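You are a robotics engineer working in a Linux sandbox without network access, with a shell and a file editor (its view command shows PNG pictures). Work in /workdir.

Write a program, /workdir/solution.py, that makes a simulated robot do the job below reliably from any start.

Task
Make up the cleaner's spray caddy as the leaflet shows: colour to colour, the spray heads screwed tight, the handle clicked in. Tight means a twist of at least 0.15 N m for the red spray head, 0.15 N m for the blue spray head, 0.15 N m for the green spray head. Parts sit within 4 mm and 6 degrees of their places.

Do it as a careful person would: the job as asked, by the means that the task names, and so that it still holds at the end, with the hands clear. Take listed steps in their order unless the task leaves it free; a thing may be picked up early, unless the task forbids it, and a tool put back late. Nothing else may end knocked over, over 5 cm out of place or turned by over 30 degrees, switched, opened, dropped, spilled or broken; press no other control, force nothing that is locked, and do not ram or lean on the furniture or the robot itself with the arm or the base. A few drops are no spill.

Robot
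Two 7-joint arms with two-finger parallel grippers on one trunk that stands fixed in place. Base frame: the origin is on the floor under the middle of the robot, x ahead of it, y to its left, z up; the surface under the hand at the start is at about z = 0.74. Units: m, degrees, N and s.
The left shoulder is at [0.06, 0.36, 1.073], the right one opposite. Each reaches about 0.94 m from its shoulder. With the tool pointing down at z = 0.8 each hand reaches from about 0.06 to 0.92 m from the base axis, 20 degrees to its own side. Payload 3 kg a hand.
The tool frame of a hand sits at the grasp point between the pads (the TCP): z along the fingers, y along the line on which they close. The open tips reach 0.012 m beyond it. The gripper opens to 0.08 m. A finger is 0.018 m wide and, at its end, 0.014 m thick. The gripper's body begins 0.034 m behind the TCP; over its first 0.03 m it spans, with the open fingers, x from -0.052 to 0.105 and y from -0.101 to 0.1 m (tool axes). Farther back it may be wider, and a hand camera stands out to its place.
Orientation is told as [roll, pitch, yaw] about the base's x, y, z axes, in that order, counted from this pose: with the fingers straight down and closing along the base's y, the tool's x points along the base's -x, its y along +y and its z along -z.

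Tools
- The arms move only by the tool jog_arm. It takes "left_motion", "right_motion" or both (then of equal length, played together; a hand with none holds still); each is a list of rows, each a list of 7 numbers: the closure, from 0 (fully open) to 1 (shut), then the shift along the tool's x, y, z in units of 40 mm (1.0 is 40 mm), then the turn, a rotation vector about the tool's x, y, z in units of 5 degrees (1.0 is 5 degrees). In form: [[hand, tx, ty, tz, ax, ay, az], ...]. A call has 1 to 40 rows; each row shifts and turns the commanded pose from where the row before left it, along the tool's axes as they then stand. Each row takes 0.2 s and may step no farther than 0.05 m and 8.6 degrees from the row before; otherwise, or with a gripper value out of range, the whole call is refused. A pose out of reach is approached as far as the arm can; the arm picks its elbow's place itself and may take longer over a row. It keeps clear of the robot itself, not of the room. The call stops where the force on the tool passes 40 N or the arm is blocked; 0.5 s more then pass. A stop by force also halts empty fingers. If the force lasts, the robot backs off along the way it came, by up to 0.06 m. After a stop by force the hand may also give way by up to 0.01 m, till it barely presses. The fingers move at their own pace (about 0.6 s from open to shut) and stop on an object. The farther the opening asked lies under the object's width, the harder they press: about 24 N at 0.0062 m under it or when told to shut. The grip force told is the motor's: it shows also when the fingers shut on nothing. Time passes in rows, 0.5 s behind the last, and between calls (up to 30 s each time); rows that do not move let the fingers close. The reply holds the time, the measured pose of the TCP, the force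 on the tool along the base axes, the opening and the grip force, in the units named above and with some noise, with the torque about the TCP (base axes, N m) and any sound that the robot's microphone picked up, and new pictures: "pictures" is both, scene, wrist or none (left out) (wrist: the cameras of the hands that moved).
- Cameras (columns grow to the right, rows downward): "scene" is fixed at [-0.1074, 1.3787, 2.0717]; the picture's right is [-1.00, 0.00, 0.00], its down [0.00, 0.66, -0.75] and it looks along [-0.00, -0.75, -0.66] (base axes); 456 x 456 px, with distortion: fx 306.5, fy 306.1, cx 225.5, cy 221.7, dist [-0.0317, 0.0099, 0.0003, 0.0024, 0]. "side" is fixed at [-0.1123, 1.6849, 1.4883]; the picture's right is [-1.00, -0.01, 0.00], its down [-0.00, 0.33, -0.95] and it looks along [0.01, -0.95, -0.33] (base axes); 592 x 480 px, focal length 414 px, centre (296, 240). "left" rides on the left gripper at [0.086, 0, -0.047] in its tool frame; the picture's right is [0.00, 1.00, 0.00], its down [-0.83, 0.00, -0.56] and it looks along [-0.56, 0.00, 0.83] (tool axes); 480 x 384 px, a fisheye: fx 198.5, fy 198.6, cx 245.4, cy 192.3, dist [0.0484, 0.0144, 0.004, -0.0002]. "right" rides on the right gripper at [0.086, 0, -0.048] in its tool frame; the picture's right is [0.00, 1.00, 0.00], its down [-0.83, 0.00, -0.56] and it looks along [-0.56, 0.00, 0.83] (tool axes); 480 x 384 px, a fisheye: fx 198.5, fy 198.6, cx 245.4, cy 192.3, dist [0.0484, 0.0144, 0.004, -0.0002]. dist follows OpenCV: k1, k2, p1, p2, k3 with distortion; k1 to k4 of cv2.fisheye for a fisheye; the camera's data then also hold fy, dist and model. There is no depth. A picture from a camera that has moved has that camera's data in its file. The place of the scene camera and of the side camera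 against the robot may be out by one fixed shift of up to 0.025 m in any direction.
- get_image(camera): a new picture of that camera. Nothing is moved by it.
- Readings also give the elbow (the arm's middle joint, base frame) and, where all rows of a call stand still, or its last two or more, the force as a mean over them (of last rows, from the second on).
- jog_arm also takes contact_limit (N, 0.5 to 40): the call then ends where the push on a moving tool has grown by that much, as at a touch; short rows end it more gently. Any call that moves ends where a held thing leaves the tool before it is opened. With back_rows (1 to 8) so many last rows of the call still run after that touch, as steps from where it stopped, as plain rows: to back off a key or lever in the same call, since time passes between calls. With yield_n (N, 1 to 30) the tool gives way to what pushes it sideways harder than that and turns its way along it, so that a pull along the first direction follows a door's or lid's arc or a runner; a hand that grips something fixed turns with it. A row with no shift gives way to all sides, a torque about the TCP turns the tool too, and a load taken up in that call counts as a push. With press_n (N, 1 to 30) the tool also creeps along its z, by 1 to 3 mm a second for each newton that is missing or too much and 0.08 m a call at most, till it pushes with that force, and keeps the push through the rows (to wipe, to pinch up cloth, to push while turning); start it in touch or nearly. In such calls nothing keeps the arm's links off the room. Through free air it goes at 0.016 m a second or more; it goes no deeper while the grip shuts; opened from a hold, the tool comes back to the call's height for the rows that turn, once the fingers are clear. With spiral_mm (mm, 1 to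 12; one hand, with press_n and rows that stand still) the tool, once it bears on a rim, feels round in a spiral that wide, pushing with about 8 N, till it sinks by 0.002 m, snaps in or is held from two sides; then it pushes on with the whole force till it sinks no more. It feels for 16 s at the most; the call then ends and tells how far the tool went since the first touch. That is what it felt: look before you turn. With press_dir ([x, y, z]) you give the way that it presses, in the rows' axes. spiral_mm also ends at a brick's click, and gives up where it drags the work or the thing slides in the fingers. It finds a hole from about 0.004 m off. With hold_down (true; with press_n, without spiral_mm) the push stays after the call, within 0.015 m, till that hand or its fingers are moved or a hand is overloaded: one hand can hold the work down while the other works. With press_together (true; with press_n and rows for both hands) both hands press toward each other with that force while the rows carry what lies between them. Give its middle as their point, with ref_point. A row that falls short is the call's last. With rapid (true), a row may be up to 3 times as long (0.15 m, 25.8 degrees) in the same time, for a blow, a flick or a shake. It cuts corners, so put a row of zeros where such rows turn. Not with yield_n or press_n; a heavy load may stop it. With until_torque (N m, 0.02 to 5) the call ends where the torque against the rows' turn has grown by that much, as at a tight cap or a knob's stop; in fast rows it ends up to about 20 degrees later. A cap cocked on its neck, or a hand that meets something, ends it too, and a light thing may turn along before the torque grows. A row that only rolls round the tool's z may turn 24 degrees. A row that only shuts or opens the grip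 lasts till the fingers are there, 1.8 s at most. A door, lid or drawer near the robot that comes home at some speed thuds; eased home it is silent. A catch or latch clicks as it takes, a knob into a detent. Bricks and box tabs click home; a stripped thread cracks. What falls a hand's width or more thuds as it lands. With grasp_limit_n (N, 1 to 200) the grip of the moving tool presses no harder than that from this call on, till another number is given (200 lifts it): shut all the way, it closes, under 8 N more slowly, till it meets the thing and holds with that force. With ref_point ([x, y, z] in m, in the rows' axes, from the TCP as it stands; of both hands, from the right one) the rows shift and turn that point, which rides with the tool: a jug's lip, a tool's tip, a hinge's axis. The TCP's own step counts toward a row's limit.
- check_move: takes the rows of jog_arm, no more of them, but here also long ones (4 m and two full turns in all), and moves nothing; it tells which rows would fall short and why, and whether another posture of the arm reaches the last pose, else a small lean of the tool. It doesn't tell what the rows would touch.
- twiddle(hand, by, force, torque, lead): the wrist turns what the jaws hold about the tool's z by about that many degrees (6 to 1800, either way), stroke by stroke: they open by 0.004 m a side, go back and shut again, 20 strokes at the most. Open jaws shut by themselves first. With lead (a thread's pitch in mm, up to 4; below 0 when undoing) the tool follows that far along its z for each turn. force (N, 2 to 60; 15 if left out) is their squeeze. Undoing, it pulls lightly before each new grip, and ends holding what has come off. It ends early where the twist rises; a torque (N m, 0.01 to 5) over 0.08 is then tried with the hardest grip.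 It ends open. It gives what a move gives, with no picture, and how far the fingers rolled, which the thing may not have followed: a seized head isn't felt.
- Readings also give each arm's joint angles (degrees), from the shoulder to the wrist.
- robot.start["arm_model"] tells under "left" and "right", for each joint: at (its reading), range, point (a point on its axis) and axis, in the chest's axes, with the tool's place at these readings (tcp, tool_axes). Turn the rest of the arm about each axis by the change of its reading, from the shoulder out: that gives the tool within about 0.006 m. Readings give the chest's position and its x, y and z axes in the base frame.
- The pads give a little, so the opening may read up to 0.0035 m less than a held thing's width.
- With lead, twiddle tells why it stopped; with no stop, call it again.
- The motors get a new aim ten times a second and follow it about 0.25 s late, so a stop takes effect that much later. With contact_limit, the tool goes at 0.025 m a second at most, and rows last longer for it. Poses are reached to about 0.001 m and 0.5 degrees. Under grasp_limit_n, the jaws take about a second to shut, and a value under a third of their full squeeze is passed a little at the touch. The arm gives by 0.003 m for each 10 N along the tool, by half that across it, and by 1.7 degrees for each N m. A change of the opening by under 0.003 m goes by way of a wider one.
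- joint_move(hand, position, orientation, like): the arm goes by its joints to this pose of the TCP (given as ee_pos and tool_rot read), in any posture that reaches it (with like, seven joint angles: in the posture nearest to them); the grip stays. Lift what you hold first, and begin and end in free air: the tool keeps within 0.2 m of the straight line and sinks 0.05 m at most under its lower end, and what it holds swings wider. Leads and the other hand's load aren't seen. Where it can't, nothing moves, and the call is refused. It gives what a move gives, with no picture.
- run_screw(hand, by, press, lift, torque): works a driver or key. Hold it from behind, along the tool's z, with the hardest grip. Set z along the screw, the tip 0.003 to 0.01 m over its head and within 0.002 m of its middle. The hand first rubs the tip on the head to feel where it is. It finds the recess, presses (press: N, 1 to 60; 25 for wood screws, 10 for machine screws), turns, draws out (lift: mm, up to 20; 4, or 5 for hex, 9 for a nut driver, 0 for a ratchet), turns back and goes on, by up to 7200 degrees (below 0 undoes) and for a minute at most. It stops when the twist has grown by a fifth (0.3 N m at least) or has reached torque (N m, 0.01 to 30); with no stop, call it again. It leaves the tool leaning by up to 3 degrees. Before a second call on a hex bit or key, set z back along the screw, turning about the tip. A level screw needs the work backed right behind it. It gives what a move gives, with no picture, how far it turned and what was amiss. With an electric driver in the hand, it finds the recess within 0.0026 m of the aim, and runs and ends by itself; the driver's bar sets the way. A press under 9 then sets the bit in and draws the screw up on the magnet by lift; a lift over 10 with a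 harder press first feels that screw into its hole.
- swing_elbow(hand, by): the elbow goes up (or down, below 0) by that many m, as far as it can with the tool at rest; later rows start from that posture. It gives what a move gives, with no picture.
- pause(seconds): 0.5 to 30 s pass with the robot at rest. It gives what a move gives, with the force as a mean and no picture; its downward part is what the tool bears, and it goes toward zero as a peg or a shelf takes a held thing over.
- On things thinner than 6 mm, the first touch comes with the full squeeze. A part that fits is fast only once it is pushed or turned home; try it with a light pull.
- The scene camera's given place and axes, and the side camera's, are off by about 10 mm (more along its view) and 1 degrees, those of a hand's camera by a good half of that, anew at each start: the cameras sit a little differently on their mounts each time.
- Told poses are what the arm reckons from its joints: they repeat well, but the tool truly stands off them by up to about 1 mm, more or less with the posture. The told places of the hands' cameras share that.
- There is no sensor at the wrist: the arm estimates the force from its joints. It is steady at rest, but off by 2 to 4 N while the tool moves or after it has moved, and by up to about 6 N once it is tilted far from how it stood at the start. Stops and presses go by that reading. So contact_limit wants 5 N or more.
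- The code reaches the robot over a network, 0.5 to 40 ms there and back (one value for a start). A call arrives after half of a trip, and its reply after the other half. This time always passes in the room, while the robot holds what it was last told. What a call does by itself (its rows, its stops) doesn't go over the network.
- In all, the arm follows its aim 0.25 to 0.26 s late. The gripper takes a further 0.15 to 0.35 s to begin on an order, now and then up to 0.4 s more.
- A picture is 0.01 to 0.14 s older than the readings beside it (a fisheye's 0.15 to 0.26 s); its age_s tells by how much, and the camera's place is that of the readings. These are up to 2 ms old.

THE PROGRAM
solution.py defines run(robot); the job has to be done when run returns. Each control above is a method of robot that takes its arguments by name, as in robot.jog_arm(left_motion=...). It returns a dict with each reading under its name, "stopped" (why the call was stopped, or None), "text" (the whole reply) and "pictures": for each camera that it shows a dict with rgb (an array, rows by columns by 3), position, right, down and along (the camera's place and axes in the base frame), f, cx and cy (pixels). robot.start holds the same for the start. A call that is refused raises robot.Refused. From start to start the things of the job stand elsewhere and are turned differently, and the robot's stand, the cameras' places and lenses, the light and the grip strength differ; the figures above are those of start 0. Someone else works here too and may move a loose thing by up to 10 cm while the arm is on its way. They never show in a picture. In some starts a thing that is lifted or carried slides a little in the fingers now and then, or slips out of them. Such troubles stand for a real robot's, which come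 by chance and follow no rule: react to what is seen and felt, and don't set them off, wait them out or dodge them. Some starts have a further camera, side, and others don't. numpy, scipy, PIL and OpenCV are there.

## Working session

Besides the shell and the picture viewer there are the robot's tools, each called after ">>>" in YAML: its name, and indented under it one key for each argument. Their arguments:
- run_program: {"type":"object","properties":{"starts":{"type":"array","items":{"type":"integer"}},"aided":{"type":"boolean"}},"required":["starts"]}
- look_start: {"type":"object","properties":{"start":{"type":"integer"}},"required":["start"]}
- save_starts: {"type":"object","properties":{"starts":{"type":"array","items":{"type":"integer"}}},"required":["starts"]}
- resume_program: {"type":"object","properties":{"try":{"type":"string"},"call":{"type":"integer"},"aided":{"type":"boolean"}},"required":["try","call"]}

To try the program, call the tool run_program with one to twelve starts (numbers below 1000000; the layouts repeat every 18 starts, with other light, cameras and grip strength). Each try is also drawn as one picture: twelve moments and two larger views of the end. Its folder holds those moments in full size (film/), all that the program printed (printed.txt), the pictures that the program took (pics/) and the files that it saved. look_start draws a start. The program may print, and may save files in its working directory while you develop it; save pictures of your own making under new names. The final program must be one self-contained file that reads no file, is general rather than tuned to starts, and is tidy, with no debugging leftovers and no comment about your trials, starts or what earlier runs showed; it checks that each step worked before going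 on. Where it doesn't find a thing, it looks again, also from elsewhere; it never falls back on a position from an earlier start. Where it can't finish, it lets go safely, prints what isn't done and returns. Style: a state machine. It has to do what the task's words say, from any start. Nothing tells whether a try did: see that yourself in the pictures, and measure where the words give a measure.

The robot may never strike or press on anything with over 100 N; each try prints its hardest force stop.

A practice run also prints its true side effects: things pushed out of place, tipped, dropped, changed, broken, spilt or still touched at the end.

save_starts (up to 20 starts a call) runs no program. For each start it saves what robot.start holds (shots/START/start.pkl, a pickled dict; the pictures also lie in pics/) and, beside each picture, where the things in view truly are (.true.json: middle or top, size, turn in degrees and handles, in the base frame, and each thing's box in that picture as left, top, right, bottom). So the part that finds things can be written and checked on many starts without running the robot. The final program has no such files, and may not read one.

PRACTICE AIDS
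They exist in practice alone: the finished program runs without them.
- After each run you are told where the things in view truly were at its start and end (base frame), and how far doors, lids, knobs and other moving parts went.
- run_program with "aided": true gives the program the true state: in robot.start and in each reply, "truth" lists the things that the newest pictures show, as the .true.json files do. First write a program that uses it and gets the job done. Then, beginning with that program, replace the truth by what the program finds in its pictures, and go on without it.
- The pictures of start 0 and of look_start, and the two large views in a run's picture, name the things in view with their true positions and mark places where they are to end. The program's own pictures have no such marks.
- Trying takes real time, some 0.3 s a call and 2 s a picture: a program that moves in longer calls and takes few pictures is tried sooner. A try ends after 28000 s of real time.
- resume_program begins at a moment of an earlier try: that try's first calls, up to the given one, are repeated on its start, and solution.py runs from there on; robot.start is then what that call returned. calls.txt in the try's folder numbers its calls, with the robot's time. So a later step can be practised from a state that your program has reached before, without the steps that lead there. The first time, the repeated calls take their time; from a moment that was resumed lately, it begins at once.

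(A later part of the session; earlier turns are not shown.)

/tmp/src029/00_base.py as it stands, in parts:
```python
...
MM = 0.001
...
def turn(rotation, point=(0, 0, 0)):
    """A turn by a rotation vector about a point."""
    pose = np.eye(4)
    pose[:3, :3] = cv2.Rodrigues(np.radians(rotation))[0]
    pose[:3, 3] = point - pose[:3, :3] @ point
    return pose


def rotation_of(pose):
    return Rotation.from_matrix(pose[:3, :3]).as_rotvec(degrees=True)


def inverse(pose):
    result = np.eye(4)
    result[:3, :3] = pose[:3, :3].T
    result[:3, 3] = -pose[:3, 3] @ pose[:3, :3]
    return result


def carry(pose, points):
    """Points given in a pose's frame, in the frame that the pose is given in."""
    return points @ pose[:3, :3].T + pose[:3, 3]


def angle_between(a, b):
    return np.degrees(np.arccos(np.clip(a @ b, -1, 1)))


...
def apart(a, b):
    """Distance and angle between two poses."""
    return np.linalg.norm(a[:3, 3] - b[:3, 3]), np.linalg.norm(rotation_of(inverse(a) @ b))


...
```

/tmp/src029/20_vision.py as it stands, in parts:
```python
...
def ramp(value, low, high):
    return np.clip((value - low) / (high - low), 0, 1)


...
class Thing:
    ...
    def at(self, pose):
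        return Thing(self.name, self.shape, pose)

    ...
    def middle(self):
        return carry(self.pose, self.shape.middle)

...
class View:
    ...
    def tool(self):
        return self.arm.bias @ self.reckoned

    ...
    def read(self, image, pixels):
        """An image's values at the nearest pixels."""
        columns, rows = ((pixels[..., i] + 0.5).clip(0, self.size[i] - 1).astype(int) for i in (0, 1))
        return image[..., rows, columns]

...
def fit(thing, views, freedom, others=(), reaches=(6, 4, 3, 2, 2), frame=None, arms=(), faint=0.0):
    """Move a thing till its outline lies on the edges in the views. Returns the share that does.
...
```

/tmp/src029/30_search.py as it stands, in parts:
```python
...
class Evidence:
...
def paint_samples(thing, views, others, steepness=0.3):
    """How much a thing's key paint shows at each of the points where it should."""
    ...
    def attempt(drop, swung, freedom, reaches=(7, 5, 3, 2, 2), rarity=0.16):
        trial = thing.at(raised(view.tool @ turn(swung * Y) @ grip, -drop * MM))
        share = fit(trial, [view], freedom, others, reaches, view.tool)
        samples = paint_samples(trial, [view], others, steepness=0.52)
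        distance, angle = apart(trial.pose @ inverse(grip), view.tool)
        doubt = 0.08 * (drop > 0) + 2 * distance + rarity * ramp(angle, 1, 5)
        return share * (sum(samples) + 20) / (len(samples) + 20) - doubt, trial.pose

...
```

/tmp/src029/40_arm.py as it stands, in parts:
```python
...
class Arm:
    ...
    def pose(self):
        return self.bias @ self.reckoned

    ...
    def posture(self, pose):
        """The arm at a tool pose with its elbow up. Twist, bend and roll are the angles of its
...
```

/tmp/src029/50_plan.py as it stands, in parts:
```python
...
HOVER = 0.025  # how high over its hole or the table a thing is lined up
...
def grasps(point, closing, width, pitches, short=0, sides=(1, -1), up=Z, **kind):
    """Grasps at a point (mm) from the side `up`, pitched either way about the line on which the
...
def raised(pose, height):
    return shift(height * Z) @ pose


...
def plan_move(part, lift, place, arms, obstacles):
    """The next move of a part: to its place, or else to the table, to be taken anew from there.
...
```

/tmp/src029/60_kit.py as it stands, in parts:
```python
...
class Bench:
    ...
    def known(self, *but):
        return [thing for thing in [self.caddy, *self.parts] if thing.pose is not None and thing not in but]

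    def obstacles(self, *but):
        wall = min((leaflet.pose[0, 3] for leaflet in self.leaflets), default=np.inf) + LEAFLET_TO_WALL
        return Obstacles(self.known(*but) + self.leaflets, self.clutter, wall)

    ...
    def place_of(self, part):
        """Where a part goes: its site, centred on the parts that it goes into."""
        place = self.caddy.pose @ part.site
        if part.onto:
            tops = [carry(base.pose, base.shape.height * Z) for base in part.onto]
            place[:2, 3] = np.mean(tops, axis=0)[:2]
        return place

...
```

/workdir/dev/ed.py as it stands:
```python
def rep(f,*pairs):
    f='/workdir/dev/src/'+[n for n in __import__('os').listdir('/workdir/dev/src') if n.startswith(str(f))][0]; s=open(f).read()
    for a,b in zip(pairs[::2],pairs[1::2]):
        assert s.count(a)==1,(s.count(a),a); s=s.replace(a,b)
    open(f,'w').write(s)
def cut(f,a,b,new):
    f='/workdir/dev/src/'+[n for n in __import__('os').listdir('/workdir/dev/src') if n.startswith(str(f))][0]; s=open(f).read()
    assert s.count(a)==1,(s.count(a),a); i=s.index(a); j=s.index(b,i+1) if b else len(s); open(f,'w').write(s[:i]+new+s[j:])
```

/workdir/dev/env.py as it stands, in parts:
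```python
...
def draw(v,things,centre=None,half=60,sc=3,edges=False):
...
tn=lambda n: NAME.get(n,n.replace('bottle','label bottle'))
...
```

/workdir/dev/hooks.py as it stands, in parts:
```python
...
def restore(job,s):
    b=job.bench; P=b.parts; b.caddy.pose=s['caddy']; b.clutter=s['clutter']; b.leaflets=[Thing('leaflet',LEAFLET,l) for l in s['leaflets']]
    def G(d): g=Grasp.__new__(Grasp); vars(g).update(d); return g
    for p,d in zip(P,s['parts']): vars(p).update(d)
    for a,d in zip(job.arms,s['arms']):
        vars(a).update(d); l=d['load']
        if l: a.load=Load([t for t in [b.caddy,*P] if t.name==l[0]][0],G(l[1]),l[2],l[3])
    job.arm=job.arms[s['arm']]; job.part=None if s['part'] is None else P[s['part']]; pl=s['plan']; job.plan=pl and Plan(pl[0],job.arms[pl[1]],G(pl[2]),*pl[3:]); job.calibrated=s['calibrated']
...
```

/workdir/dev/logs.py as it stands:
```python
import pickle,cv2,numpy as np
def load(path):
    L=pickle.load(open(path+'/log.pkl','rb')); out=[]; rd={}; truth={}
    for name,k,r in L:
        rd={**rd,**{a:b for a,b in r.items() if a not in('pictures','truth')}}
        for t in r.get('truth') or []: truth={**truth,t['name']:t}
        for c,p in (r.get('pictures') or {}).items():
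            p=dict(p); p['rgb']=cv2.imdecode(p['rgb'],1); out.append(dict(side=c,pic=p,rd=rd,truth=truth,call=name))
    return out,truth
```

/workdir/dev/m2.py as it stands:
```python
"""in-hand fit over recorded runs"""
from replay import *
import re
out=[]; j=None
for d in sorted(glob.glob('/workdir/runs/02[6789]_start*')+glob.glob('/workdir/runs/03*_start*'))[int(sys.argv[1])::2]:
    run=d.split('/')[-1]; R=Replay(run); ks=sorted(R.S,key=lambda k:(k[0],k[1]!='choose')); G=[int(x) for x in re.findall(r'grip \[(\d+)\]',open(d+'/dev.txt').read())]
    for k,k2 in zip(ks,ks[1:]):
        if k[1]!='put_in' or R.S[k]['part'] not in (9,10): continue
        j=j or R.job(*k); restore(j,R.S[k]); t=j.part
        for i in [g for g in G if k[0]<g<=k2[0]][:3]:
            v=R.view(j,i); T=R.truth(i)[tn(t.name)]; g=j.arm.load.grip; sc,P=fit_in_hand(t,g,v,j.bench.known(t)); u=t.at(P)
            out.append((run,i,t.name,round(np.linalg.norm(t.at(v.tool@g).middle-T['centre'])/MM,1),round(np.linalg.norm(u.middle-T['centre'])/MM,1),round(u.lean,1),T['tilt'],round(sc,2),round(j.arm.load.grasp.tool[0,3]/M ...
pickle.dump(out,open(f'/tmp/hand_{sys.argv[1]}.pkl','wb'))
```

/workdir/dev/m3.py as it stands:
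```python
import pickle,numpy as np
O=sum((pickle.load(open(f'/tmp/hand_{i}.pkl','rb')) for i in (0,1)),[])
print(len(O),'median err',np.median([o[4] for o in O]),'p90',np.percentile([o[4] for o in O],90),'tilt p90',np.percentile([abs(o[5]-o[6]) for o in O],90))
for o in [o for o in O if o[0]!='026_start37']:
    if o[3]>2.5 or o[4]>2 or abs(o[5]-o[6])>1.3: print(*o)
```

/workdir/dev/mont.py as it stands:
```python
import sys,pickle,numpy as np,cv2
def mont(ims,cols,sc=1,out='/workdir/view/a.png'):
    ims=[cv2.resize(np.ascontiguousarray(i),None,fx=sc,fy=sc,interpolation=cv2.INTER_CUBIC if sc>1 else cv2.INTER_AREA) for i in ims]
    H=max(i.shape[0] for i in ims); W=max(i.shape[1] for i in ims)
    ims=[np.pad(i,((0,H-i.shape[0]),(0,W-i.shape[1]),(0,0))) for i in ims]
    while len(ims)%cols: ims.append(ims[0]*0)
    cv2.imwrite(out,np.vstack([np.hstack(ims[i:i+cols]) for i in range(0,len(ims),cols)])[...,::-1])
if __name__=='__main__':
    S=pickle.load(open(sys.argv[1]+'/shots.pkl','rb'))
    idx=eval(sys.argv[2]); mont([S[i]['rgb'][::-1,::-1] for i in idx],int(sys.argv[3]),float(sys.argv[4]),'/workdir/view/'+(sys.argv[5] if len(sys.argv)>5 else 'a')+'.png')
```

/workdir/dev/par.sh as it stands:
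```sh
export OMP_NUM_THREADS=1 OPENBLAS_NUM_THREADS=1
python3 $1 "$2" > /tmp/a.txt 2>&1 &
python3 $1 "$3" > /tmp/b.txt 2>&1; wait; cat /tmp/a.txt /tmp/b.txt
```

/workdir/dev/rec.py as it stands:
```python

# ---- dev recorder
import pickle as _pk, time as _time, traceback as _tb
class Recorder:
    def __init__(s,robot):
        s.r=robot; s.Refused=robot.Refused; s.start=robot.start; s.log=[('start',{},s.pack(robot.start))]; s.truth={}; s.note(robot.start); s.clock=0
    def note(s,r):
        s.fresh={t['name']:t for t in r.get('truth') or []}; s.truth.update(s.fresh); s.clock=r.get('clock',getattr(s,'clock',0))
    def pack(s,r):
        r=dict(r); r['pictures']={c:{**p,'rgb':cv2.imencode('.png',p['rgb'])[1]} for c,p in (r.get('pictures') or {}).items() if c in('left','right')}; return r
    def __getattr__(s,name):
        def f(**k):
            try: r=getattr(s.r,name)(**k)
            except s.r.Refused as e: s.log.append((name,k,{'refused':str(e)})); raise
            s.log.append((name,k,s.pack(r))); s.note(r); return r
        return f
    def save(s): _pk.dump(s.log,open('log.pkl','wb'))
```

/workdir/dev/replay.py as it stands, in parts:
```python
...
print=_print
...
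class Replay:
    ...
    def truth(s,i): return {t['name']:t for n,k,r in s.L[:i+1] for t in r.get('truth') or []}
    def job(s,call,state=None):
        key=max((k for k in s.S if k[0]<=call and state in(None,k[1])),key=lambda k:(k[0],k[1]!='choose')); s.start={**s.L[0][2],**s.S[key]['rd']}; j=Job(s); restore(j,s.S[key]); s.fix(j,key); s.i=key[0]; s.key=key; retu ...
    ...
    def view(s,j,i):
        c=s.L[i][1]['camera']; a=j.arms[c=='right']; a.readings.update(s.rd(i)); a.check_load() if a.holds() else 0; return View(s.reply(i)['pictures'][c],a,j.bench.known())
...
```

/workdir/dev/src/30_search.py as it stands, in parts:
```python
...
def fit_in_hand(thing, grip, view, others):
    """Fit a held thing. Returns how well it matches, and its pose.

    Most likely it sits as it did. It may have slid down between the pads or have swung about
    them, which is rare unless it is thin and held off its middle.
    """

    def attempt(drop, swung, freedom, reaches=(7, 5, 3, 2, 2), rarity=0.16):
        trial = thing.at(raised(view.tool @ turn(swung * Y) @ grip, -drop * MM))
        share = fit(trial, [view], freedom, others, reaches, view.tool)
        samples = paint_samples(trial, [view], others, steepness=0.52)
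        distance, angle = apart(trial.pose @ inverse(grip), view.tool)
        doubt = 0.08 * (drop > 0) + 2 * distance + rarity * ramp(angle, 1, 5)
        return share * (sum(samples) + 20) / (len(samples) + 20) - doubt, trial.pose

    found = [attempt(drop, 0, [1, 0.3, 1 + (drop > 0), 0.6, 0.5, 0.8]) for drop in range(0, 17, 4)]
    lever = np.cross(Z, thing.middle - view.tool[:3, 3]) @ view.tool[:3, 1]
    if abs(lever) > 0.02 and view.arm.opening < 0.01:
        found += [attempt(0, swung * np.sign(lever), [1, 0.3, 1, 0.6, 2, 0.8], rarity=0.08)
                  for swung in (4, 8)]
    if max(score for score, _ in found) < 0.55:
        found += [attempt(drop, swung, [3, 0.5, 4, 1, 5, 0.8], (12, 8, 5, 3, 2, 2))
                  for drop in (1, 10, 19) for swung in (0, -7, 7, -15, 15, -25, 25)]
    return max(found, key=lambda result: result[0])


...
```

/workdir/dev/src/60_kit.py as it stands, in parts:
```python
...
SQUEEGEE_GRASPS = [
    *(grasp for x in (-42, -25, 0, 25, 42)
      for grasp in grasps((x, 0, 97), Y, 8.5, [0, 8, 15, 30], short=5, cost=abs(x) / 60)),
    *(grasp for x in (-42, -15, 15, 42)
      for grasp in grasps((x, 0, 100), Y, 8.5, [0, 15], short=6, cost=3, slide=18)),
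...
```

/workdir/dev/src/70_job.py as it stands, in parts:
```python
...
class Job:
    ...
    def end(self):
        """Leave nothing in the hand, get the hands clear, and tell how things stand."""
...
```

```bash
cd /workdir/dev; cat > m5.py <<'E'
"""squeegee swing attempts: raw scores"""
from replay import *
import re
out=[]; j=None
def att(thing,grip,view,others,drop,swung,freedom,reaches=(7,5,3,2,2)):
    trial = thing.at(raised(view.tool @ turn(swung * Y) @ grip, -drop * MM))
    share = fit(trial, [view], freedom, others, reaches, view.tool)
    samples = paint_samples(trial, [view], others, steepness=0.52)
    distance, angle = apart(trial.pose @ inverse(grip), view.tool)
    return round(share * (sum(samples) + 20) / (len(samples) + 20),2), round(rotation_of(inverse(view.tool)@trial.pose@inverse(grip))[1],1)
for d in sorted(glob.glob('/workdir/runs/02[6789]_start*')+glob.glob('/workdir/runs/03*_start*'))[int(sys.argv[1])::2]:
    run=d.split('/')[-1]; R=Replay(run); ks=sorted(R.S,key=lambda k:(k[0],k[1]!='choose')); G=[int(x) for x in re.findall(r'grip \[(\d+)\]',open(d+'/dev.txt').read())]
    for k,k2 in zip(ks,ks[1:]):
        if k[1]!='put_in' or R.S[k]['part']!=10: continue
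        j=j or R.job(*k); restore(j,R.S[k]); t=j.part
        for i in [g for g in G if k[0]<g<=k2[0]][:2]:
            v=R.view(j,i); T=R.truth(i)[tn(t.name)]; g=j.arm.load.grip; o=j.bench.known(t)
            lever = np.cross(Z, t.middle - v.tool[:3, 3]) @ v.tool[:3, 1]
            if abs(lever)<.02: continue
            s=np.sign(lever)
            print(run,i,'tilt',T['tilt'],'lever',round(lever,3),*[att(t,g,v,o,0,w*s,[1,.3,1,.6,f,.8]) for w,f in((0,.5),(0,2),(4,2),(8,2))])
E
sh par.sh m5.py 0 1 | sed 's/np.float64//g; s/[()]//g' | sort
```

```text
026_start38 635 tilt 0 lever -0.044 0.44, 0.0 0.44, 0.1 0.37, -3.2 0.28, -8.0
026_start38 637 tilt 0 lever -0.043 0.4, 0.0 0.41, 0.2 0.32, -3.4 0.24, -8.0
026_start43 702 tilt 0 lever -0.043 0.54, 0.0 0.54, 0.1 0.51, -2.6 0.38, -7.7
026_start43 704 tilt 0 lever -0.043 0.56, 0.0 0.55, 0.1 0.49, -2.5 0.43, -8.0
026_start48 735 tilt 1 lever 0.042 0.87, 0.1 0.87, 0.1 0.86, 0.6 0.57, 7.9
026_start48 737 tilt 0 lever 0.043 0.88, 0.1 0.88, 0.2 0.87, 0.6 0.56, 7.8
026_start50 711 tilt 0 lever -0.043 0.58, 0.0 0.58, 0.0 0.54, -2.9 0.39, -7.8
026_start50 713 tilt 0 lever -0.043 0.62, 0.0 0.61, 0.1 0.58, -2.9 0.41, -7.8
026_start51 596 tilt 0 lever -0.043 0.58, 0.0 0.58, 0.1 0.57, -2.9 0.44, -7.7
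026_start51 598 tilt 0 lever -0.043 0.56, 0.0 0.56, 0.0 0.53, -2.8 0.41, -8.0
026_start52 614 tilt 1 lever -0.043 0.69, 0.0 0.69, 0.2 0.61, -3.0 0.41, -8.0
026_start52 616 tilt 1 lever -0.043 0.64, 0.0 0.64, 0.1 0.62, -3.1 0.42, -7.9
027_start49 478 tilt 1 lever 0.043 0.79, -0.0 0.78, -0.0 0.78, 0.4 0.55, 7.6
027_start49 480 tilt 1 lever 0.044 0.84, -0.0 0.84, -0.1 0.83, 0.3 0.54, 7.9
027_start53 691 tilt 0 lever -0.044 0.64, -0.0 0.64, -0.0 0.63, -3.1 0.44, -8.0
027_start53 693 tilt 0 lever -0.044 0.64, -0.0 0.62, 0.0 0.65, -3.1 0.46, -8.0
027_start56 845 tilt 0 lever -0.044 0.51, 0.0 0.53, 0.0 0.55, -2.4 0.35, -8.0
027_start56 847 tilt 0 lever -0.043 0.63, 0.0 0.61, 0.0 0.56, -2.4 0.39, -8.0
027_start58 720 tilt 1 lever 0.043 0.86, -0.0 0.86, -0.0 0.61, 3.9 0.48, 8.1
027_start58 722 tilt 1 lever 0.043 0.86, -0.1 0.86, -0.1 0.63, 3.8 0.51, 8.4
027_start60 609 tilt 0 lever 0.043 0.84, 0.1 0.84, 0.1 0.84, 0.3 0.54, 8.0
027_start60 611 tilt 0 lever 0.043 0.83, 0.2 0.82, 0.4 0.85, 0.7 0.55, 7.7
027_start62 812 tilt 0 lever 0.043 0.85, -0.0 0.85, -0.0 0.65, 3.7 0.58, 8.3
027_start62 814 tilt 0 lever 0.043 0.81, 0.1 0.81, 0.1 0.64, 4.6 0.56, 8.4
028_start65 480 tilt 0 lever -0.043 0.7, -0.0 0.7, -0.4 0.67, -3.1 0.5, -8.0
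028_start65 482 tilt 0 lever -0.043 0.74, -0.0 0.73, -0.1 0.69, -3.2 0.5, -7.9
028_start66 653 tilt 5 lever 0.042 0.72, 0.0 0.73, 1.0 0.82, 4.7 0.77, 5.2
028_start66 655 tilt 5 lever 0.042 0.65, 0.1 0.7, 1.5 0.85, 4.6 0.81, 5.1
028_start66 738 tilt 4 lever 0.042 0.63, 0.0 0.85, 3.8 0.83, 4.2 0.79, 4.7
028_start66 740 tilt 4 lever 0.042 0.68, -0.0 0.87, 3.8 0.86, 4.0 0.81, 4.5
028_start66 823 tilt 4 lever 0.042 0.62, 0.0 0.82, 3.4 0.81, 3.6 0.63, 7.9
028_start66 825 tilt 4 lever 0.042 0.65, -0.0 0.85, 3.2 0.86, 3.5 0.64, 7.9
028_start67 416 tilt 0 lever 0.042 0.83, -0.0 0.83, -0.1 0.63, 4.3 0.58, 7.7
028_start67 418 tilt 0 lever 0.042 0.82, -0.1 0.82, -0.2 0.64, 4.5 0.57, 7.8
028_start68 646 tilt 0 lever -0.043 0.57, 0.0 0.57, 0.1 0.58, -2.8 0.36, -8.2
028_start68 648 tilt 0 lever -0.043 0.6, 0.0 0.58, 0.1 0.59, -2.8 0.44, -8.1
028_start69 468 tilt 0 lever -0.044 0.56, -0.0 0.56, -0.0 0.6, -2.7 0.38, -8.0
028_start69 470 tilt 0 lever -0.044 0.6, -0.0 0.6, -0.0 0.59, -2.7 0.38, -7.9
028_start70 597 tilt 0 lever -0.043 0.68, -0.0 0.67, -0.4 0.53, -3.9 0.47, -7.8
028_start70 599 tilt 0 lever -0.043 0.64, -0.0 0.65, 0.1 0.51, -3.9 0.43, -7.7
028_start71 551 tilt 0 lever 0.044 0.82, 0.1 0.81, 0.1 0.81, 0.3 0.46, 8.6
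028_start71 553 tilt 0 lever 0.044 0.83, 0.1 0.83, 0.2 0.83, 0.4 0.5, 8.5
028_start72 567 tilt 0 lever 0.042 0.89, 0.1 0.89, 0.2 0.88, 0.6 0.56, 7.3
028_start72 569 tilt 0 lever 0.043 0.88, 0.1 0.89, 0.2 0.87, 0.6 0.54, 7.2
028_start73 443 tilt 1 lever -0.043 0.56, 0.0 0.56, 0.2 0.56, -3.0 0.34, -8.1
028_start73 445 tilt 0 lever -0.043 0.61, 0.0 0.6, 0.1 0.56, -3.0 0.35, -8.1
028_start73 448 tilt 0 lever -0.043 0.54, 0.0 0.55, 0.0 0.51, -2.6 0.39, -8.2
028_start73 450 tilt 0 lever -0.043 0.58, 0.0 0.58, 0.0 0.56, -2.6 0.36, -8.1
028_start73 453 tilt 0 lever -0.043 0.5, 0.0 0.5, 0.0 0.48, -2.7 0.36, -8.0
028_start73 455 tilt 0 lever -0.043 0.56, 0.0 0.56, 0.0 0.55, -2.6 0.4, -7.9
028_start74 491 tilt 0 lever -0.044 0.63, 0.0 0.63, 0.4 0.58, -2.8 0.37, -8.0
028_start74 493 tilt 0 lever -0.044 0.62, 0.0 0.63, 0.5 0.6, -2.7 0.37, -8.0
028_start75 654 tilt 0 lever 0.043 0.81, 0.0 0.81, 0.0 0.81, 0.2 0.59, 7.7
028_start75 656 tilt 0 lever 0.043 0.8, -0.0 0.8, -0.0 0.8, 0.2 0.59, 7.3
029_start76 435 tilt 0 lever 0.044 0.87, 0.1 0.85, 0.2 0.86, 0.6 0.55, 8.3
029_start76 437 tilt 0 lever 0.044 0.82, -0.0 0.82, -0.0 0.82, 0.6 0.55, 7.9
029_start78 714 tilt 0 lever 0.043 0.81, -0.1 0.81, -0.2 0.63, 3.6 0.58, 8.0
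029_start78 716 tilt 0 lever 0.043 0.77, -0.1 0.8, -0.2 0.62, 4.5 0.58, 8.0
029_start79 469 tilt 1 lever -0.044 0.64, -0.1 0.64, -0.2 0.59, -0.7 0.37, -7.8
029_start79 471 tilt 1 lever -0.044 0.7, -0.1 0.7, -0.2 0.66, -0.6 0.37, -7.9
029_start80 440 tilt 0 lever 0.043 0.83, 0.0 0.83, 0.0 0.66, 3.2 0.54, 8.0
029_start80 442 tilt 0 lever 0.043 0.88, 0.0 0.88, 0.0 0.66, 4.0 0.57, 7.8
029_start82 492 tilt 0 lever -0.043 0.58, -0.0 0.58, -0.2 0.58, -2.7 0.4, -8.0
029_start82 494 tilt 0 lever -0.043 0.54, -0.0 0.54, -0.2 0.53, -2.7 0.41, -8.0
029_start82 579 tilt 3 lever -0.043 0.52, 0.0 0.58, 0.8 0.37, -3.8 0.31, -7.8
029_start82 581 tilt 3 lever -0.043 0.45, 0.0 0.51, 0.9 0.32, -3.8 0.25, -7.9
029_start82 666 tilt 7 lever -0.039 0.63, 0.0 0.62, 0.1 0.43, -3.9 0.39, -7.8
029_start82 733 tilt 0 lever 0.043 0.85, -0.0 0.85, -0.0 0.61, 3.7 0.46, 8.8
029_start82 735 tilt 0 lever 0.043 0.86, -0.0 0.86, -0.0 0.62, 3.8 0.51, 8.9
029_start83 666 tilt 0 lever -0.043 0.62, 0.0 0.61, 0.2 0.61, -2.7 0.41, -7.9
029_start83 668 tilt 0 lever -0.044 0.68, 0.0 0.68, 0.0 0.63, -2.8 0.4, -8.0
029_start84 544 tilt 0 lever 0.043 0.83, 0.0 0.83, 0.0 0.82, 0.4 0.55, 8.4
029_start84 546 tilt 0 lever 0.043 0.81, 0.0 0.81, 0.0 0.81, 0.5 0.53, 8.0
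029_start85 575 tilt 6 lever 0.043 0.71, 0.0 0.75, 2.4 0.87, 6.4 0.84, 6.9
029_start85 577 tilt 0 lever 0.048 0.6, 0.1 0.66, 2.0 0.82, 6.4 0.78, 6.9
029_start86 542 tilt 0 lever 0.043 0.82, -0.0 0.82, -0.0 0.82, 0.2 0.4, 8.1
029_start86 544 tilt 0 lever 0.043 0.82, -0.0 0.82, -0.0 0.83, 0.3 0.45, 7.3
029_start87 464 tilt 0 lever -0.043 0.67, 0.0 0.67, 0.2 0.58, -3.0 0.41, -7.8
029_start87 466 tilt 0 lever -0.043 0.64, 0.0 0.64, 0.2 0.6, -2.9 0.41, -7.7
```

```bash
cd /workdir/dev; cat d3.py; cat env.py | head -60
```

```text
"""d3.py [-z half scale] run:call ... draws the belief (as the replayed program has it) on the last picture before the call"""
from replay import *
ims=[]; A=sys.argv[1:]; zoom=None
if A[0]=='-z': zoom=int(A[1]),float(A[2]); A=A[3:]
for a in A:
    run,i=a.split(':'); i=int(i); R=Replay(run)
    while R.L[i][0]!='get_image': i-=1
    j=R.job(i-1)
    if R.key[1] not in('survey',):
        R.stop=i
        try: getattr(j,R.key[1])()
        except (Done,Trouble) as e: print(a,repr(e))
    v=R.view(j,i)
    if j.arm.load: j.arm.load.thing.pose=v.tool@j.arm.load.grip
    ims.append(draw(v,j.bench.known(),j.part.middle,*zoom) if zoom else draw(v,j.bench.known(),sc=1.5))
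mont(ims,2 if len(ims)<5 else 3)
import glob,sys,time,pickle
sys.path.insert(0,'/workdir/dev')
for _f in sorted(glob.glob('/workdir/dev/src/*.py')): exec(compile(open(_f).read(),_f,'exec'))
from mont import mont
import logs
np.set_printoptions(precision=2,suppress=True,linewidth=170)
class FakeArm:
    def __init__(s,side): s.side=side; s.mount=np.eye(4)
    def set(s,rd):
        r,p,y=rd[s.side+'_tool_rot']; s.pose=tool_pose(rd[s.side+'_ee_pos'],y,p)@turn(-r*X); s.opening=rd[s.side+'_gripper_width']; return s
def views_of(V,arms): return [View(v['pic'],arms[v['side']].set(v['rd']),()) for v in V]
COL=('red','blue','green')
SH={'spray caddy':CADDY,'keyboard brush':BRUSH,'small yellow squeegee':SQUEEGEE,'black carrying handle':HANDLE}
for c in COL: SH[c+' label bottle']=bottle_shape(c); SH[c+' refill']=refill_shape(c); SH[c+' spray head']=head_shape(c)
def true_thing(t):
    sh=SH[t['name']]; R=turn((t['yaw']-90*('head' in t['name']))*Z)
    P=shift(t['centre'])@R@shift(-sh.middle); P[2,3]=t['foot_top_z'][0]
    return Thing(t['name'],sh,P)
def draw(v,things,centre=None,half=60,sc=3,edges=False):
    im=np.clip(v.colours*170,0,255).astype(np.uint8)
    if centre is None: o=np.zeros(2); size=v.size
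    else: o=(v.project(centre)-half).round(); size=np.array([2*half,2*half])
    M=np.array([[sc,0,-o[0]*sc+(sc-1)/2],[0,sc,-o[1]*sc+(sc-1)/2]],float); im=cv2.warpAffine(im,M,tuple((size*sc).astype(int)),flags=cv2.INTER_CUBIC)
    for t in things:
        for paint,p,n in v.outlines(t,[u for u in things if u is not t]):
            for q in (v.project(p)@M[:,:2].T+M[:,2]).round().astype(int):
                if sc>2: cv2.circle(im,tuple(q),1,(0,255,255),-1)
                elif 0<=q[0]<im.shape[1] and 0<=q[1]<im.shape[0]: im[q[1],q[0]]=(0,255,255)
    return np.ascontiguousarray(im[::-1,::-1])
def d6(a,b): return np.r_[(a[:3,3]-b[:3,3])/MM,rotation_of(a@inverse(b))]
def old_views(run,arms):
    S=pickle.load(open(f'/workdir/runs/{run}/shots.pkl','rb')); out=[]
    for p in S:
        a=arms[p['cam']]
        if 'pose' in p: a.pose=shift(p['pose'][0]); a.pose[:3,:3]=p['pose'][1]
        a.opening=p.get('width',.08); v=View(p,a); v.tag=p['tag']; v.truth={t['name']:t for t in p.get('truth') or []}; out.append(v)
    return out
def scene(s):
    V,T=logs.load(f'/workdir/runs/012_start{s}'); arms={k:FakeArm(k) for k in('left','right')}
    for k,m in pickle.load(open(f'/workdir/runs/012_start{s}/mount.pkl','rb')).items(): arms[k].mount=m
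    return views_of(V,arms),T
NAME={'handle':'black carrying handle','squeegee':'small yellow squeegee','brush':'keyboard brush','caddy':'spray caddy'}
tn=lambda n: NAME.get(n,n.replace('bottle','label bottle'))
def bench_of(s,upto=None):
    L=pickle.load(open(f'/workdir/runs/012_start{s}/log.pkl','rb')); rd=L[0][2]
    arms=[Arm(None,k,rd) for k in('left','right')]; b=Bench()
    b.caddy.pose,P,Lf,b.clutter=pickle.load(open(f'/workdir/runs/012_start{s}/bench.pkl','rb'))
    for p,q in zip(b.parts,P): p.pose=q
    b.leaflets=[Thing('leaflet',LEAFLET,l) for l in Lf]
    for p in b.parts:
        if upto is None or p.name==upto: break
        p.pose=raised(b.place_of(p),-p.travel); p.placed=p.fastened=True
    return b,arms,p
def why(b,arms,p,pose=None,lift=.025,n=8):
    pose=p.pose if pose is None else pose; out=[]; O=b.obstacles(p)
    obs={t.name:Obstacles([t],np.zeros((0,3))) for t in b.known(p)+b.leaflets[:1]}; obs['clutter']=Obstacles([],b.clutter)
    if len(b.leaflets)>1: obs['leaflet2']=Obstacles(b.leaflets[1:],np.zeros((0,3)))
    for tw in twins(p.shape,pose):
      for i,g in enumerate(p.grasps):
        tool=tw@g.taking; lean=angle_between(tool[:3,2],-Z)
```

```bash
cd /workdir/dev; cat src/10_shapes.py | sed -n 95,240p
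```

```text
class Patch:
    """A face, a label or the mouth of a hole. Corners run anticlockwise.

    A `bevel` on the side towards the eye does not look like part of the face.
    """

    def __init__(self, paint, corners, spacing=3.0, bevel=0.0):
        self.paint, self.bevel = paint, bevel * MM
        self.corners = corners * MM
        self.normal = unit(np.cross(corners[1] - corners[0], corners[2] - corners[1]))
        self.edges = np.array([(point, unit(b - a))
                               for a, b in zip(self.corners, np.roll(self.corners, -1, axis=0))
                               for point in beads(a, b, spacing * MM)])

    def covers(self, points):
        outward = np.cross(self.edges[:, 1], self.normal)
        inside = (points @ outward.T < (self.edges[:, 0] * outward).sum(axis=1)).all(axis=1)
        return inside & (np.abs((points - self.corners[0]) @ self.normal) < MM)

    def hit(self, origin, rays):
        slope = rays @ self.normal
        reach = (self.corners[0] - origin) @ self.normal / np.minimum(slope, -1e-12)
        return np.where((slope < 0) & self.covers(origin + reach[:, None] * rays), reach, np.inf)

    def outline(self, eye):
        sight = unit(eye - self.edges[:, 0])
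        on = sight @ self.normal > 0.25
        outward = np.cross(self.edges[:, 1], self.normal)
        inset = self.bevel * ramp((outward * sight).sum(axis=1, keepdims=True), -0.1, 0.2) * outward
        return (self.edges[:, 0] - inset)[on], unit(np.cross(self.edges[on, 1], sight[on])), 0 * sight[on]


class Shape:
    """Solids and patches in a frame whose origin is the middle of the foot, z up.

    `rests` are the turns from upright in which the thing can lie, `period` the turn about z
    after which it looks the same (0: any), `key` the paint by which it is first spotted, and
    `rack` the height of the rack in which it is kept. A `glossy` thing mirrors the table in its
    sides, so only its patches are traced in a picture.
    """

    def __init__(self, key, solids, patches=(), rests=(), period=360, rack=0, glossy=False):
        self.key, self.solids, self.pieces = key, solids, [*solids, *patches]
        self.glossy, self.traced = glossy, patches if glossy else self.pieces
        self.period, self.rack = period, rack * MM
        self.corners = np.vstack([solid.corners for solid in solids])
        self.middle = (self.corners.min(axis=0) + self.corners.max(axis=0)) / 2
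        self.radius = np.linalg.norm(self.corners - self.middle, axis=1).max()
        self.height = self.corners[:, 2].max()
        self.stands = np.ptp(self.corners[self.corners[:, 2] < MM, :2], axis=0).min() > 7 * MM
        skin = np.vstack([solid.skin for solid in solids])
        normals = np.vstack([solid.normals for solid in solids])
        paints = np.array([solid.paint for solid in solids for _ in solid.skin], object)
        for patch in patches:
            paints[patch.covers(skin)] = patch.paint
        outside = self.distance(skin + 0.5 * MM * normals) > 0
        self.skin, self.normals, self.paints = skin[outside], normals[outside], paints[outside]
        cloud = np.vstack([self.corners, *[solid.edges[:, 0] for solid in solids], self.skin])
        self.cloud = cloud[np.unique(np.round(cloud / (4 * MM)), axis=0, return_index=True)[1]]
        self.rests = [self.resting(turn(rotation)) for rotation in (0 * Z, *rests)]

    def resting(self, turned):
        """The turned shape with its middle over the origin and its lowest point at z = 0."""
        x, y, _ = carry(turned, self.middle)
        return shift([-x, -y, -carry(turned, self.corners)[:, 2].min()]) @ turned

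    def distance(self, points):
        return np.min([solid.distance(points) for solid in self.solids], axis=0)


def bottle_shape(colour):
    body = np.vstack([rounded_square(*level)
                      for level in ((23, 5, 0), (25.7, 6, 4), (25.7, 6, 107.5), (20.5, 6, 114))])
    label = np.array([(26, -18.6, 48), (26, 18.6, 48), (26, 18.6, 104.4), (26, -18.6, 104.4)])
    labels = [Patch(colour, carry(turn(angle * Z), label)) for angle in (0, 90, 180, 270)]
    return Shape(colour, [Solid("pale", body), Solid(None, lathe((13.5, 114), (13.5, 133)))],
                 labels + [Patch("dark", ring(9.6, 133))], rests=[90 * X], period=90)


def refill_shape(colour):
    return Shape(colour, [Solid("pale", lathe((3, 0), (3, 60))),
                          Solid(colour, lathe((5.2, 60), (7.3, 62.5), (8.5, 67), (8.5, 100.2))),
                          Solid(colour, lathe((12.8, 100.2), (12.8, 102.4))),
                          Solid(colour, lathe((5.6, 102.4), (5.6, 116)))],
                 rests=[84.5 * X], period=0, rack=58)


def head_shape(colour):
    body = prism(12, (-22.6, 40.4), (-17.5, 34.8), (18, 34.8), (42.8, 43), (42.8, 57), (41.3, 58.2),
                 (-12.5, 58.2), (-18.5, 55), bevel=1)
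    trigger = prism(5.5, (26, 38), (33, 40), (41, 10), (38, 9), (30, 24))
    return Shape(colour, [Solid(colour, lathe((15.8, 0), (16.6, 4), (16.6, 16.2))),
                          Solid(colour, lathe((13.6, 16.2), (13.6, 36))),
                          Solid(colour, body),
                          Solid("pale", prism(7.8, (41, 43.3), (51, 43.3), (51, 57), (41, 57), bevel=1)),
                          Solid("pale", trigger)],
                 rests=[97 * X, -97 * X, 180 * X])


POCKETS = {"red": (-110, -41), "blue": (0, -41), "green": (110, -41)}
HANDLE_SITE, SQUEEGEE_SITE, BRUSH_SITE = (0, 23), (100, 57), (-110, 57)
CADDY = Shape(
    "grey", [Solid("grey", box((-155, 155), (-75, 75), (0, 42)), spacing=5)],
    [Patch("grey", oblong(0, 0, 42, 155, 75), spacing=5, bevel=0.7)]
    + [Patch("dark", oblong(x, y, 42, 27.4, 27.4), spacing=5) for x, y in POCKETS.values()]
    + [Patch("dark", oblong(x, HANDLE_SITE[1], 42, 7.9, 7.9)) for x in (-55, 55)]
    + [Patch("dark", oblong(*SQUEEGEE_SITE, 42, 12.5, 7.2)), Patch("dark", ring(10, 42, *BRUSH_SITE))]
    + [Patch(colour, carry(turn(90 * X), oblong(x, 23.5, 75, 22.3, 9.5)), spacing=6)
       for colour, (x, _) in POCKETS.items()], glossy=True)
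HANDLE = Shape(
    "black", [Solid("black", peg(x, 6.9, 6.9, 125)) for x in (-55, 55)]
    + [Solid("black", np.vstack([box((-59 - x, 59 + x), (-4.9 - y, 4.9 + y), (128 - z, 140 + z))
                                 for x, y, z in ((4, 1, 1), (1, 4, 1), (1, 1, 4))]))],
    rests=[89 * X, 180 * X], period=180, rack=34)
SQUEEGEE = Shape(
    "yellow", [Solid("yellow", peg(0, 11, 5.6, 89)),
               Solid("yellow", box((-49.8, 49.8), (-4.3, 4.3), (89, 102.5))),
               Solid("dark", box((-49.8, 49.8), (-1.4, 1.4), (102.5, 112)))],
    rests=[90 * X], period=180, rack=34)
BRUSH = Shape(
    "black", [Solid("brown", lathe((6, 0), (7.9, 3.5), (7.9, 85))),
              Solid(None, lathe((9.2, 85), (9.2, 100.5))),
              Solid("black", lathe((9.5, 100.5), (13.2, 124.4), (10.8, 130)))],
    rests=[88 * X], period=0, rack=58)
LEAFLET_LEAN = turn(-60 * Y)
LEAFLET = Shape("pale", [Solid("pale", prism(212, (-2, 0), (152, 266), (160, 266), (195, 0)), spacing=4)])
LEAFLET_TO_WALL = 0.21
PADS = np.array([(0, 45, 2), (0, -45, 2)]) * MM  # the middles of the open finger pads


@lru_cache(maxsize=None)
def hand_solids(opening):
    """The hand in its tool frame, for an opening in whole mm. The four finger pieces come first."""
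    half = opening / 2
    finger = [box((-9, 9), (half, half + 14), (-7, 12)),
              np.vstack([box((-9, 9), (half + 5, half + 14), (-7,)),
                         box((-10.5, 10.5), (half + 9, half + 26), (-26, -36))])]
    body = np.vstack([box((-17, 17), (-101, 101), (-34,)), box((-25, 25), (-103, 103), (-55, -112)),
                      box((-32, 32), (-45, 45), (-80, -112))])
    camera = prism(14, (76, -62), (97, -46), (110, -70), (90, -85), (30, -100), (30, -90))
    pieces = [piece * (1, side, 1) for piece in finger for side in (1, -1)]
    pieces += [body, camera, box((-53, -25), (-17, 17), (-46, -84)),
               lathe((50, -108), (50, -270))[::3]]
    return [Solid(None, piece, spacing=8) for piece in pieces]
```

```bash
cd /workdir/dev; cat > /tmp/v.py <<'E'
from replay import *
ims=[]
for run,i in (('029_start82',494),('029_start82',733),('026_start38',637),('029_start82',639)):
    R=Replay(run); j=R.job(i,'put_in'); v=R.view(j,i); j.part.pose=v.tool@j.arm.load.grip
    ims.append(draw(v,[j.part],j.part.middle,130,2.2))
mont(ims,2)
E
PYTHONPATH=. python3 /tmp/v.py; cat mont.py
```

```text
import sys,pickle,numpy as np,cv2
def mont(ims,cols,sc=1,out='/workdir/view/a.png'):
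    ims=[cv2.resize(np.ascontiguousarray(i),None,fx=sc,fy=sc,interpolation=cv2.INTER_CUBIC if sc>1 else cv2.INTER_AREA) for i in ims]
    H=max(i.shape[0] for i in ims); W=max(i.shape[1] for i in ims)
    ims=[np.pad(i,((0,H-i.shape[0]),(0,W-i.shape[1]),(0,0))) for i in ims]
    while len(ims)%cols: ims.append(ims[0]*0)
    cv2.imwrite(out,np.vstack([np.hstack(ims[i:i+cols]) for i in range(0,len(ims),cols)])[...,::-1])
if __name__=='__main__':
    S=pickle.load(open(sys.argv[1]+'/shots.pkl','rb'))
    idx=eval(sys.argv[2]); mont([S[i]['rgb'][::-1,::-1] for i in idx],int(sys.argv[3]),float(sys.argv[4]),'/workdir/view/'+(sys.argv[5] if len(sys.argv)>5 else 'a')+'.png')Traceback (most recent call last):
  File "/tmp/v.py", line 1, in <module>
    from replay import *
  File "/workdir/dev/replay.py", line 1, in <module>
    from env import *
  File "/workdir/dev/env.py", line 3, in <module>
    for _f in sorted(glob.glob('/workdir/dev/src/*.py')): exec(compile(open(_f).read(),_f,'exec'))
                                                          ~~~~^^^^^^^^^^^^^^^^^^^^^^^^^^^^^^^^^^^^
  File "/workdir/dev/src/00_base.py", line 15, in <module>
    import cv2
ModuleNotFoundError: No module named 'cv2'
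```

```bash
cd /workdir/dev; cp /tmp/v.py v.py; python3 v.py
```

```text
(no output)
```

View /workdir/view/a.png

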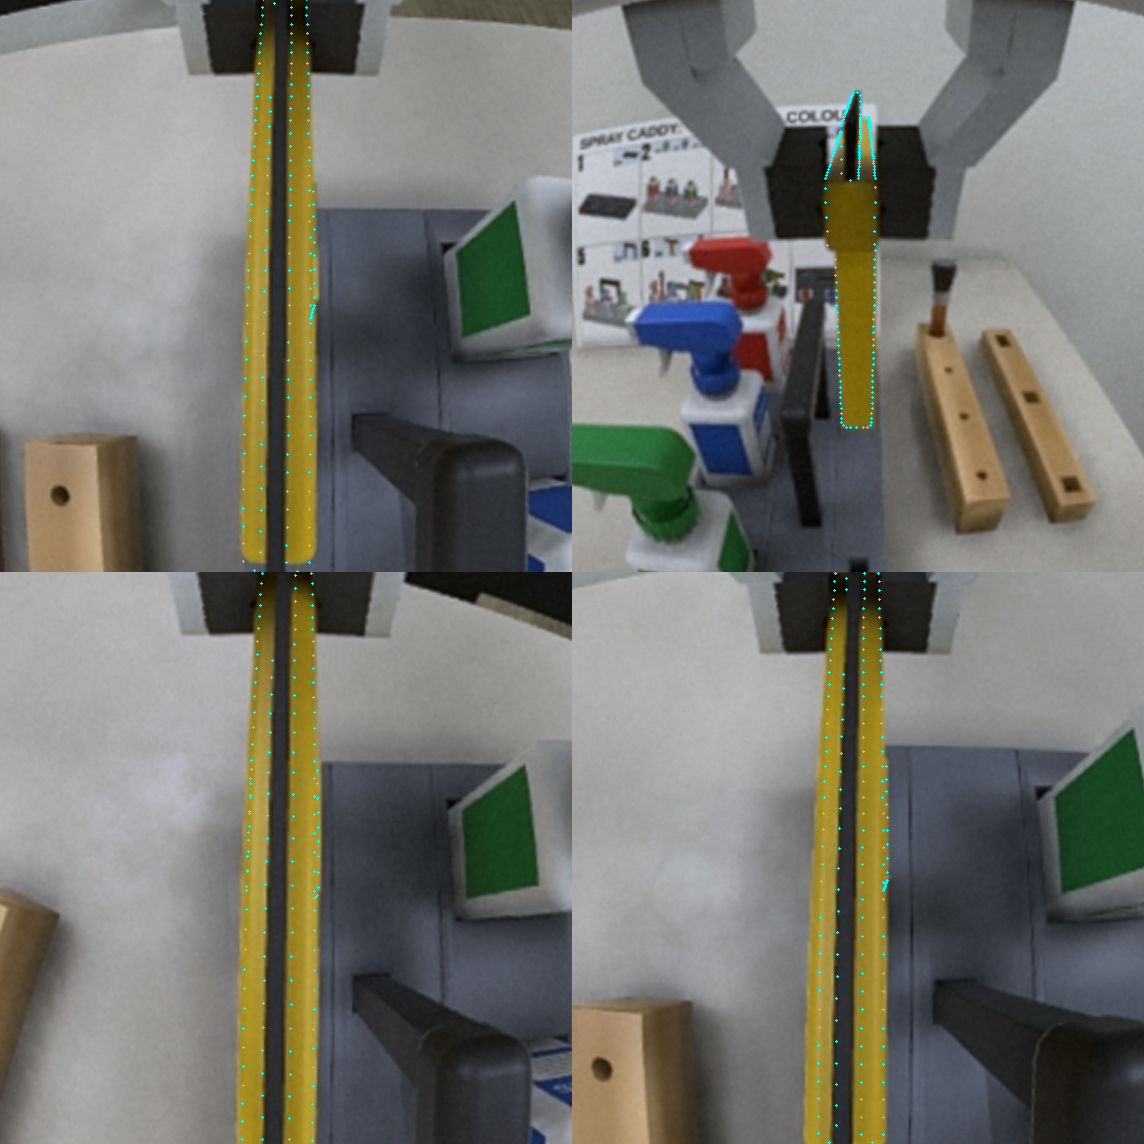

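```bash
cd /workdir/dev; cat > e.py <<'E'
from ed import *
rep(30,'''    Most likely it sits as it did. It may have slid down between the pads or have swung about
    them, which is rare unless it is thin and held off its middle.
''','''    Most likely it sits as it did. It may have slid down between the pads or have swung about
    them, which is rare unless it is thin and held by its end.
''',
'''        doubt = 0.08 * (drop > 0) + 2 * distance + rarity * ramp(angle, 1, 5)''',
'''        doubt = 0.08 * (drop > 0 or swung > 0) + 2 * distance + rarity * ramp(angle, 1, 5)''',
'''    lever = np.cross(Z, thing.middle - view.tool[:3, 3]) @ view.tool[:3, 1]
    if abs(lever) > 0.02 and view.arm.opening < 0.01:
        found += [attempt(0, swung * np.sign(lever), [1, 0.3, 1, 0.6, 2, 0.8], rarity=0.08)
                  for swung in (4, 8)]
''','''    lever = np.cross(Z, thing.middle - view.tool[:3, 3]) @ view.tool[:3, 1]
    if lever > 0.02 and view.arm.opening < 0.01:
        found += [attempt(0, swung, [1, 0.3, 1, 0.6, 2, 0.8], rarity=0) for swung in (4, 8)]
''')
rep(60,'''    *(grasp for x in (-42, -25, 0, 25, 42)
      for grasp in grasps((x, 0, 97), Y, 8.5, [0, 8, 15, 30], short=5, cost=abs(x) / 60)),
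''','''    # by the blade; from a camera that is over the blade, the stem is hidden
    *(grasp for x, side in itertools.product((-42, -25, 0, 25, 42), (1, -1))
      for grasp in grasps((x, 0, 97), Y, 8.5, [0, 8, 15, 30], short=5, sides=[side],
                          cost=abs(x) / 60 + 1.2 * (x * side > 0))),
''')
E
python3 e.py; sh par.sh m2.py 0 1; python3 m3.py
cat > v.py <<'E'
from replay import *
j=None
for d in sorted(glob.glob('/workdir/runs/02[89]_start*'))[int(sys.argv[1])::2]:
    run=d.split('/')[-1]; R=Replay(run)
    ks=[k for k in sorted(R.S) if k[1]=='pick' and R.S[k]['part']==10]
    if not ks: continue
    j=R.job(*ks[0]); p=j.part; b=j.bench
    pl=plan_move(p,HOVER+p.shape.rack,b.place_of(p),j.arms,b.obstacles(p))
    e=pl.end@pl.grasp.tool; s=pl.start@pl.grasp.tool
    print(run,pl.arm.side,round(pl.cost,1),pl.final,'lever',round(-(carry(inverse(pl.grasp.tool),p.shape.middle))[0],3),'slide',pl.grasp.slide,'lean',round(angle_between(e[:3,2],-Z)),'roll',round(pl.arm.posture(s).roll),round(pl.arm.posture(e).roll))
E
sh par.sh v.py 0 1
```

```text
192 median err 0.8 p90 3.3 tilt p90 178.69
028_start66 653 squeegee 5.6 1.3 4.9 5 0.74 43
028_start66 655 squeegee 5.5 1.5 4.7 5 0.77 43
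028_start66 659 squeegee 5.8 1.7 4.6 5 0.77 43
028_start66 738 squeegee 4.7 1.4 4.4 4 0.75 43
028_start66 740 squeegee 5.3 1.6 4.2 4 0.78 43
028_start66 744 squeegee 5.3 1.2 3.9 4 0.79 43
028_start66 823 squeegee 4.1 1.0 4.0 4 0.73 43
028_start66 825 squeegee 3.8 0.6 3.9 4 0.78 43
028_start66 829 squeegee 4.3 1.4 4.1 4 0.81 43
029_start82 579 squeegee 3.3 3.3 0.1 3 0.52 43
029_start82 581 squeegee 3.5 3.2 1.2 3 0.48 43
029_start82 583 squeegee 3.3 3.3 0.9 4 0.47 43
029_start82 666 squeegee 3.6 3.7 0.5 7 0.63 43
026_start38 637 squeegee 0.7 2.5 1.1 0 0.43 43
029_start81 773 squeegee 6.8 1.0 1.9 3 0.54 0
029_start81 775 squeegee 7.1 0.6 0.7 1 0.51 0
029_start85 575 squeegee 6.5 1.1 6.6 6 0.79 43
029_start85 577 squeegee 6.0 2.0 0.1 0 0.74 43
028_start66 right 5.2 True lever 0.036 slide 0.0 lean 8 roll -45 110
028_start68 right 3.4 True lever 0.03 slide 0.0 lean 15 roll -52 -105
028_start70 right 4.0 True lever 0.03 slide 0.0 lean 15 roll -51 -141
028_start72 right 3.5 True lever 0.03 slide 0.0 lean 15 roll -45 -128
028_start74 right 3.4 True lever 0.03 slide 0.0 lean 15 roll -59 -98
029_start76 right 3.6 True lever 0.03 slide 0.0 lean 15 roll -53 49
029_start78 right 3.8 True lever 0.03 slide 0.0 lean 15 roll -50 50
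029_start80 right 3.8 True lever 0.03 slide 0.0 lean 15 roll -40 49
029_start82 right 3.4 True lever 0.03 slide 0.0 lean 15 roll -57 -115
029_start84 right 4.9 True lever 0.036 slide 0.0 lean 8 roll -45 110
029_start86 right 3.4 True lever 0.03 slide 0.0 lean 15 roll -51 -105
028_start65 right 3.5 True lever 0.03 slide 0.0 lean 15 roll -52 -96
028_start67 right 3.6 True lever 0.03 slide 0.0 lean 15 roll -30 57
028_start69 right 5.3 True lever -0.03 slide 0.0 lean 15 roll 141 12
028_start71 right 3.7 True lever 0.03 slide 0.0 lean 15 roll -51 53
028_start73 right 5.7 False lever -0.0 slide 0.0 lean 0 roll 127 -59
028_start75 right 3.7 True lever 0.03 slide 0.0 lean 15 roll -52 45
029_start79 right 4.7 True lever -0.03 slide 0.0 lean 15 roll 128 21
029_start81 right 5.6 False lever -0.0 slide 0.0 lean 0 roll -45 -91
029_start83 right 3.5 True lever 0.03 slide 0.0 lean 15 roll -51 -96
029_start85 right 3.6 True lever 0.03 slide 0.0 lean 15 roll -31 58
029_start87 right 5.3 True lever -0.03 slide 0.0 lean 15 roll 141 10
```

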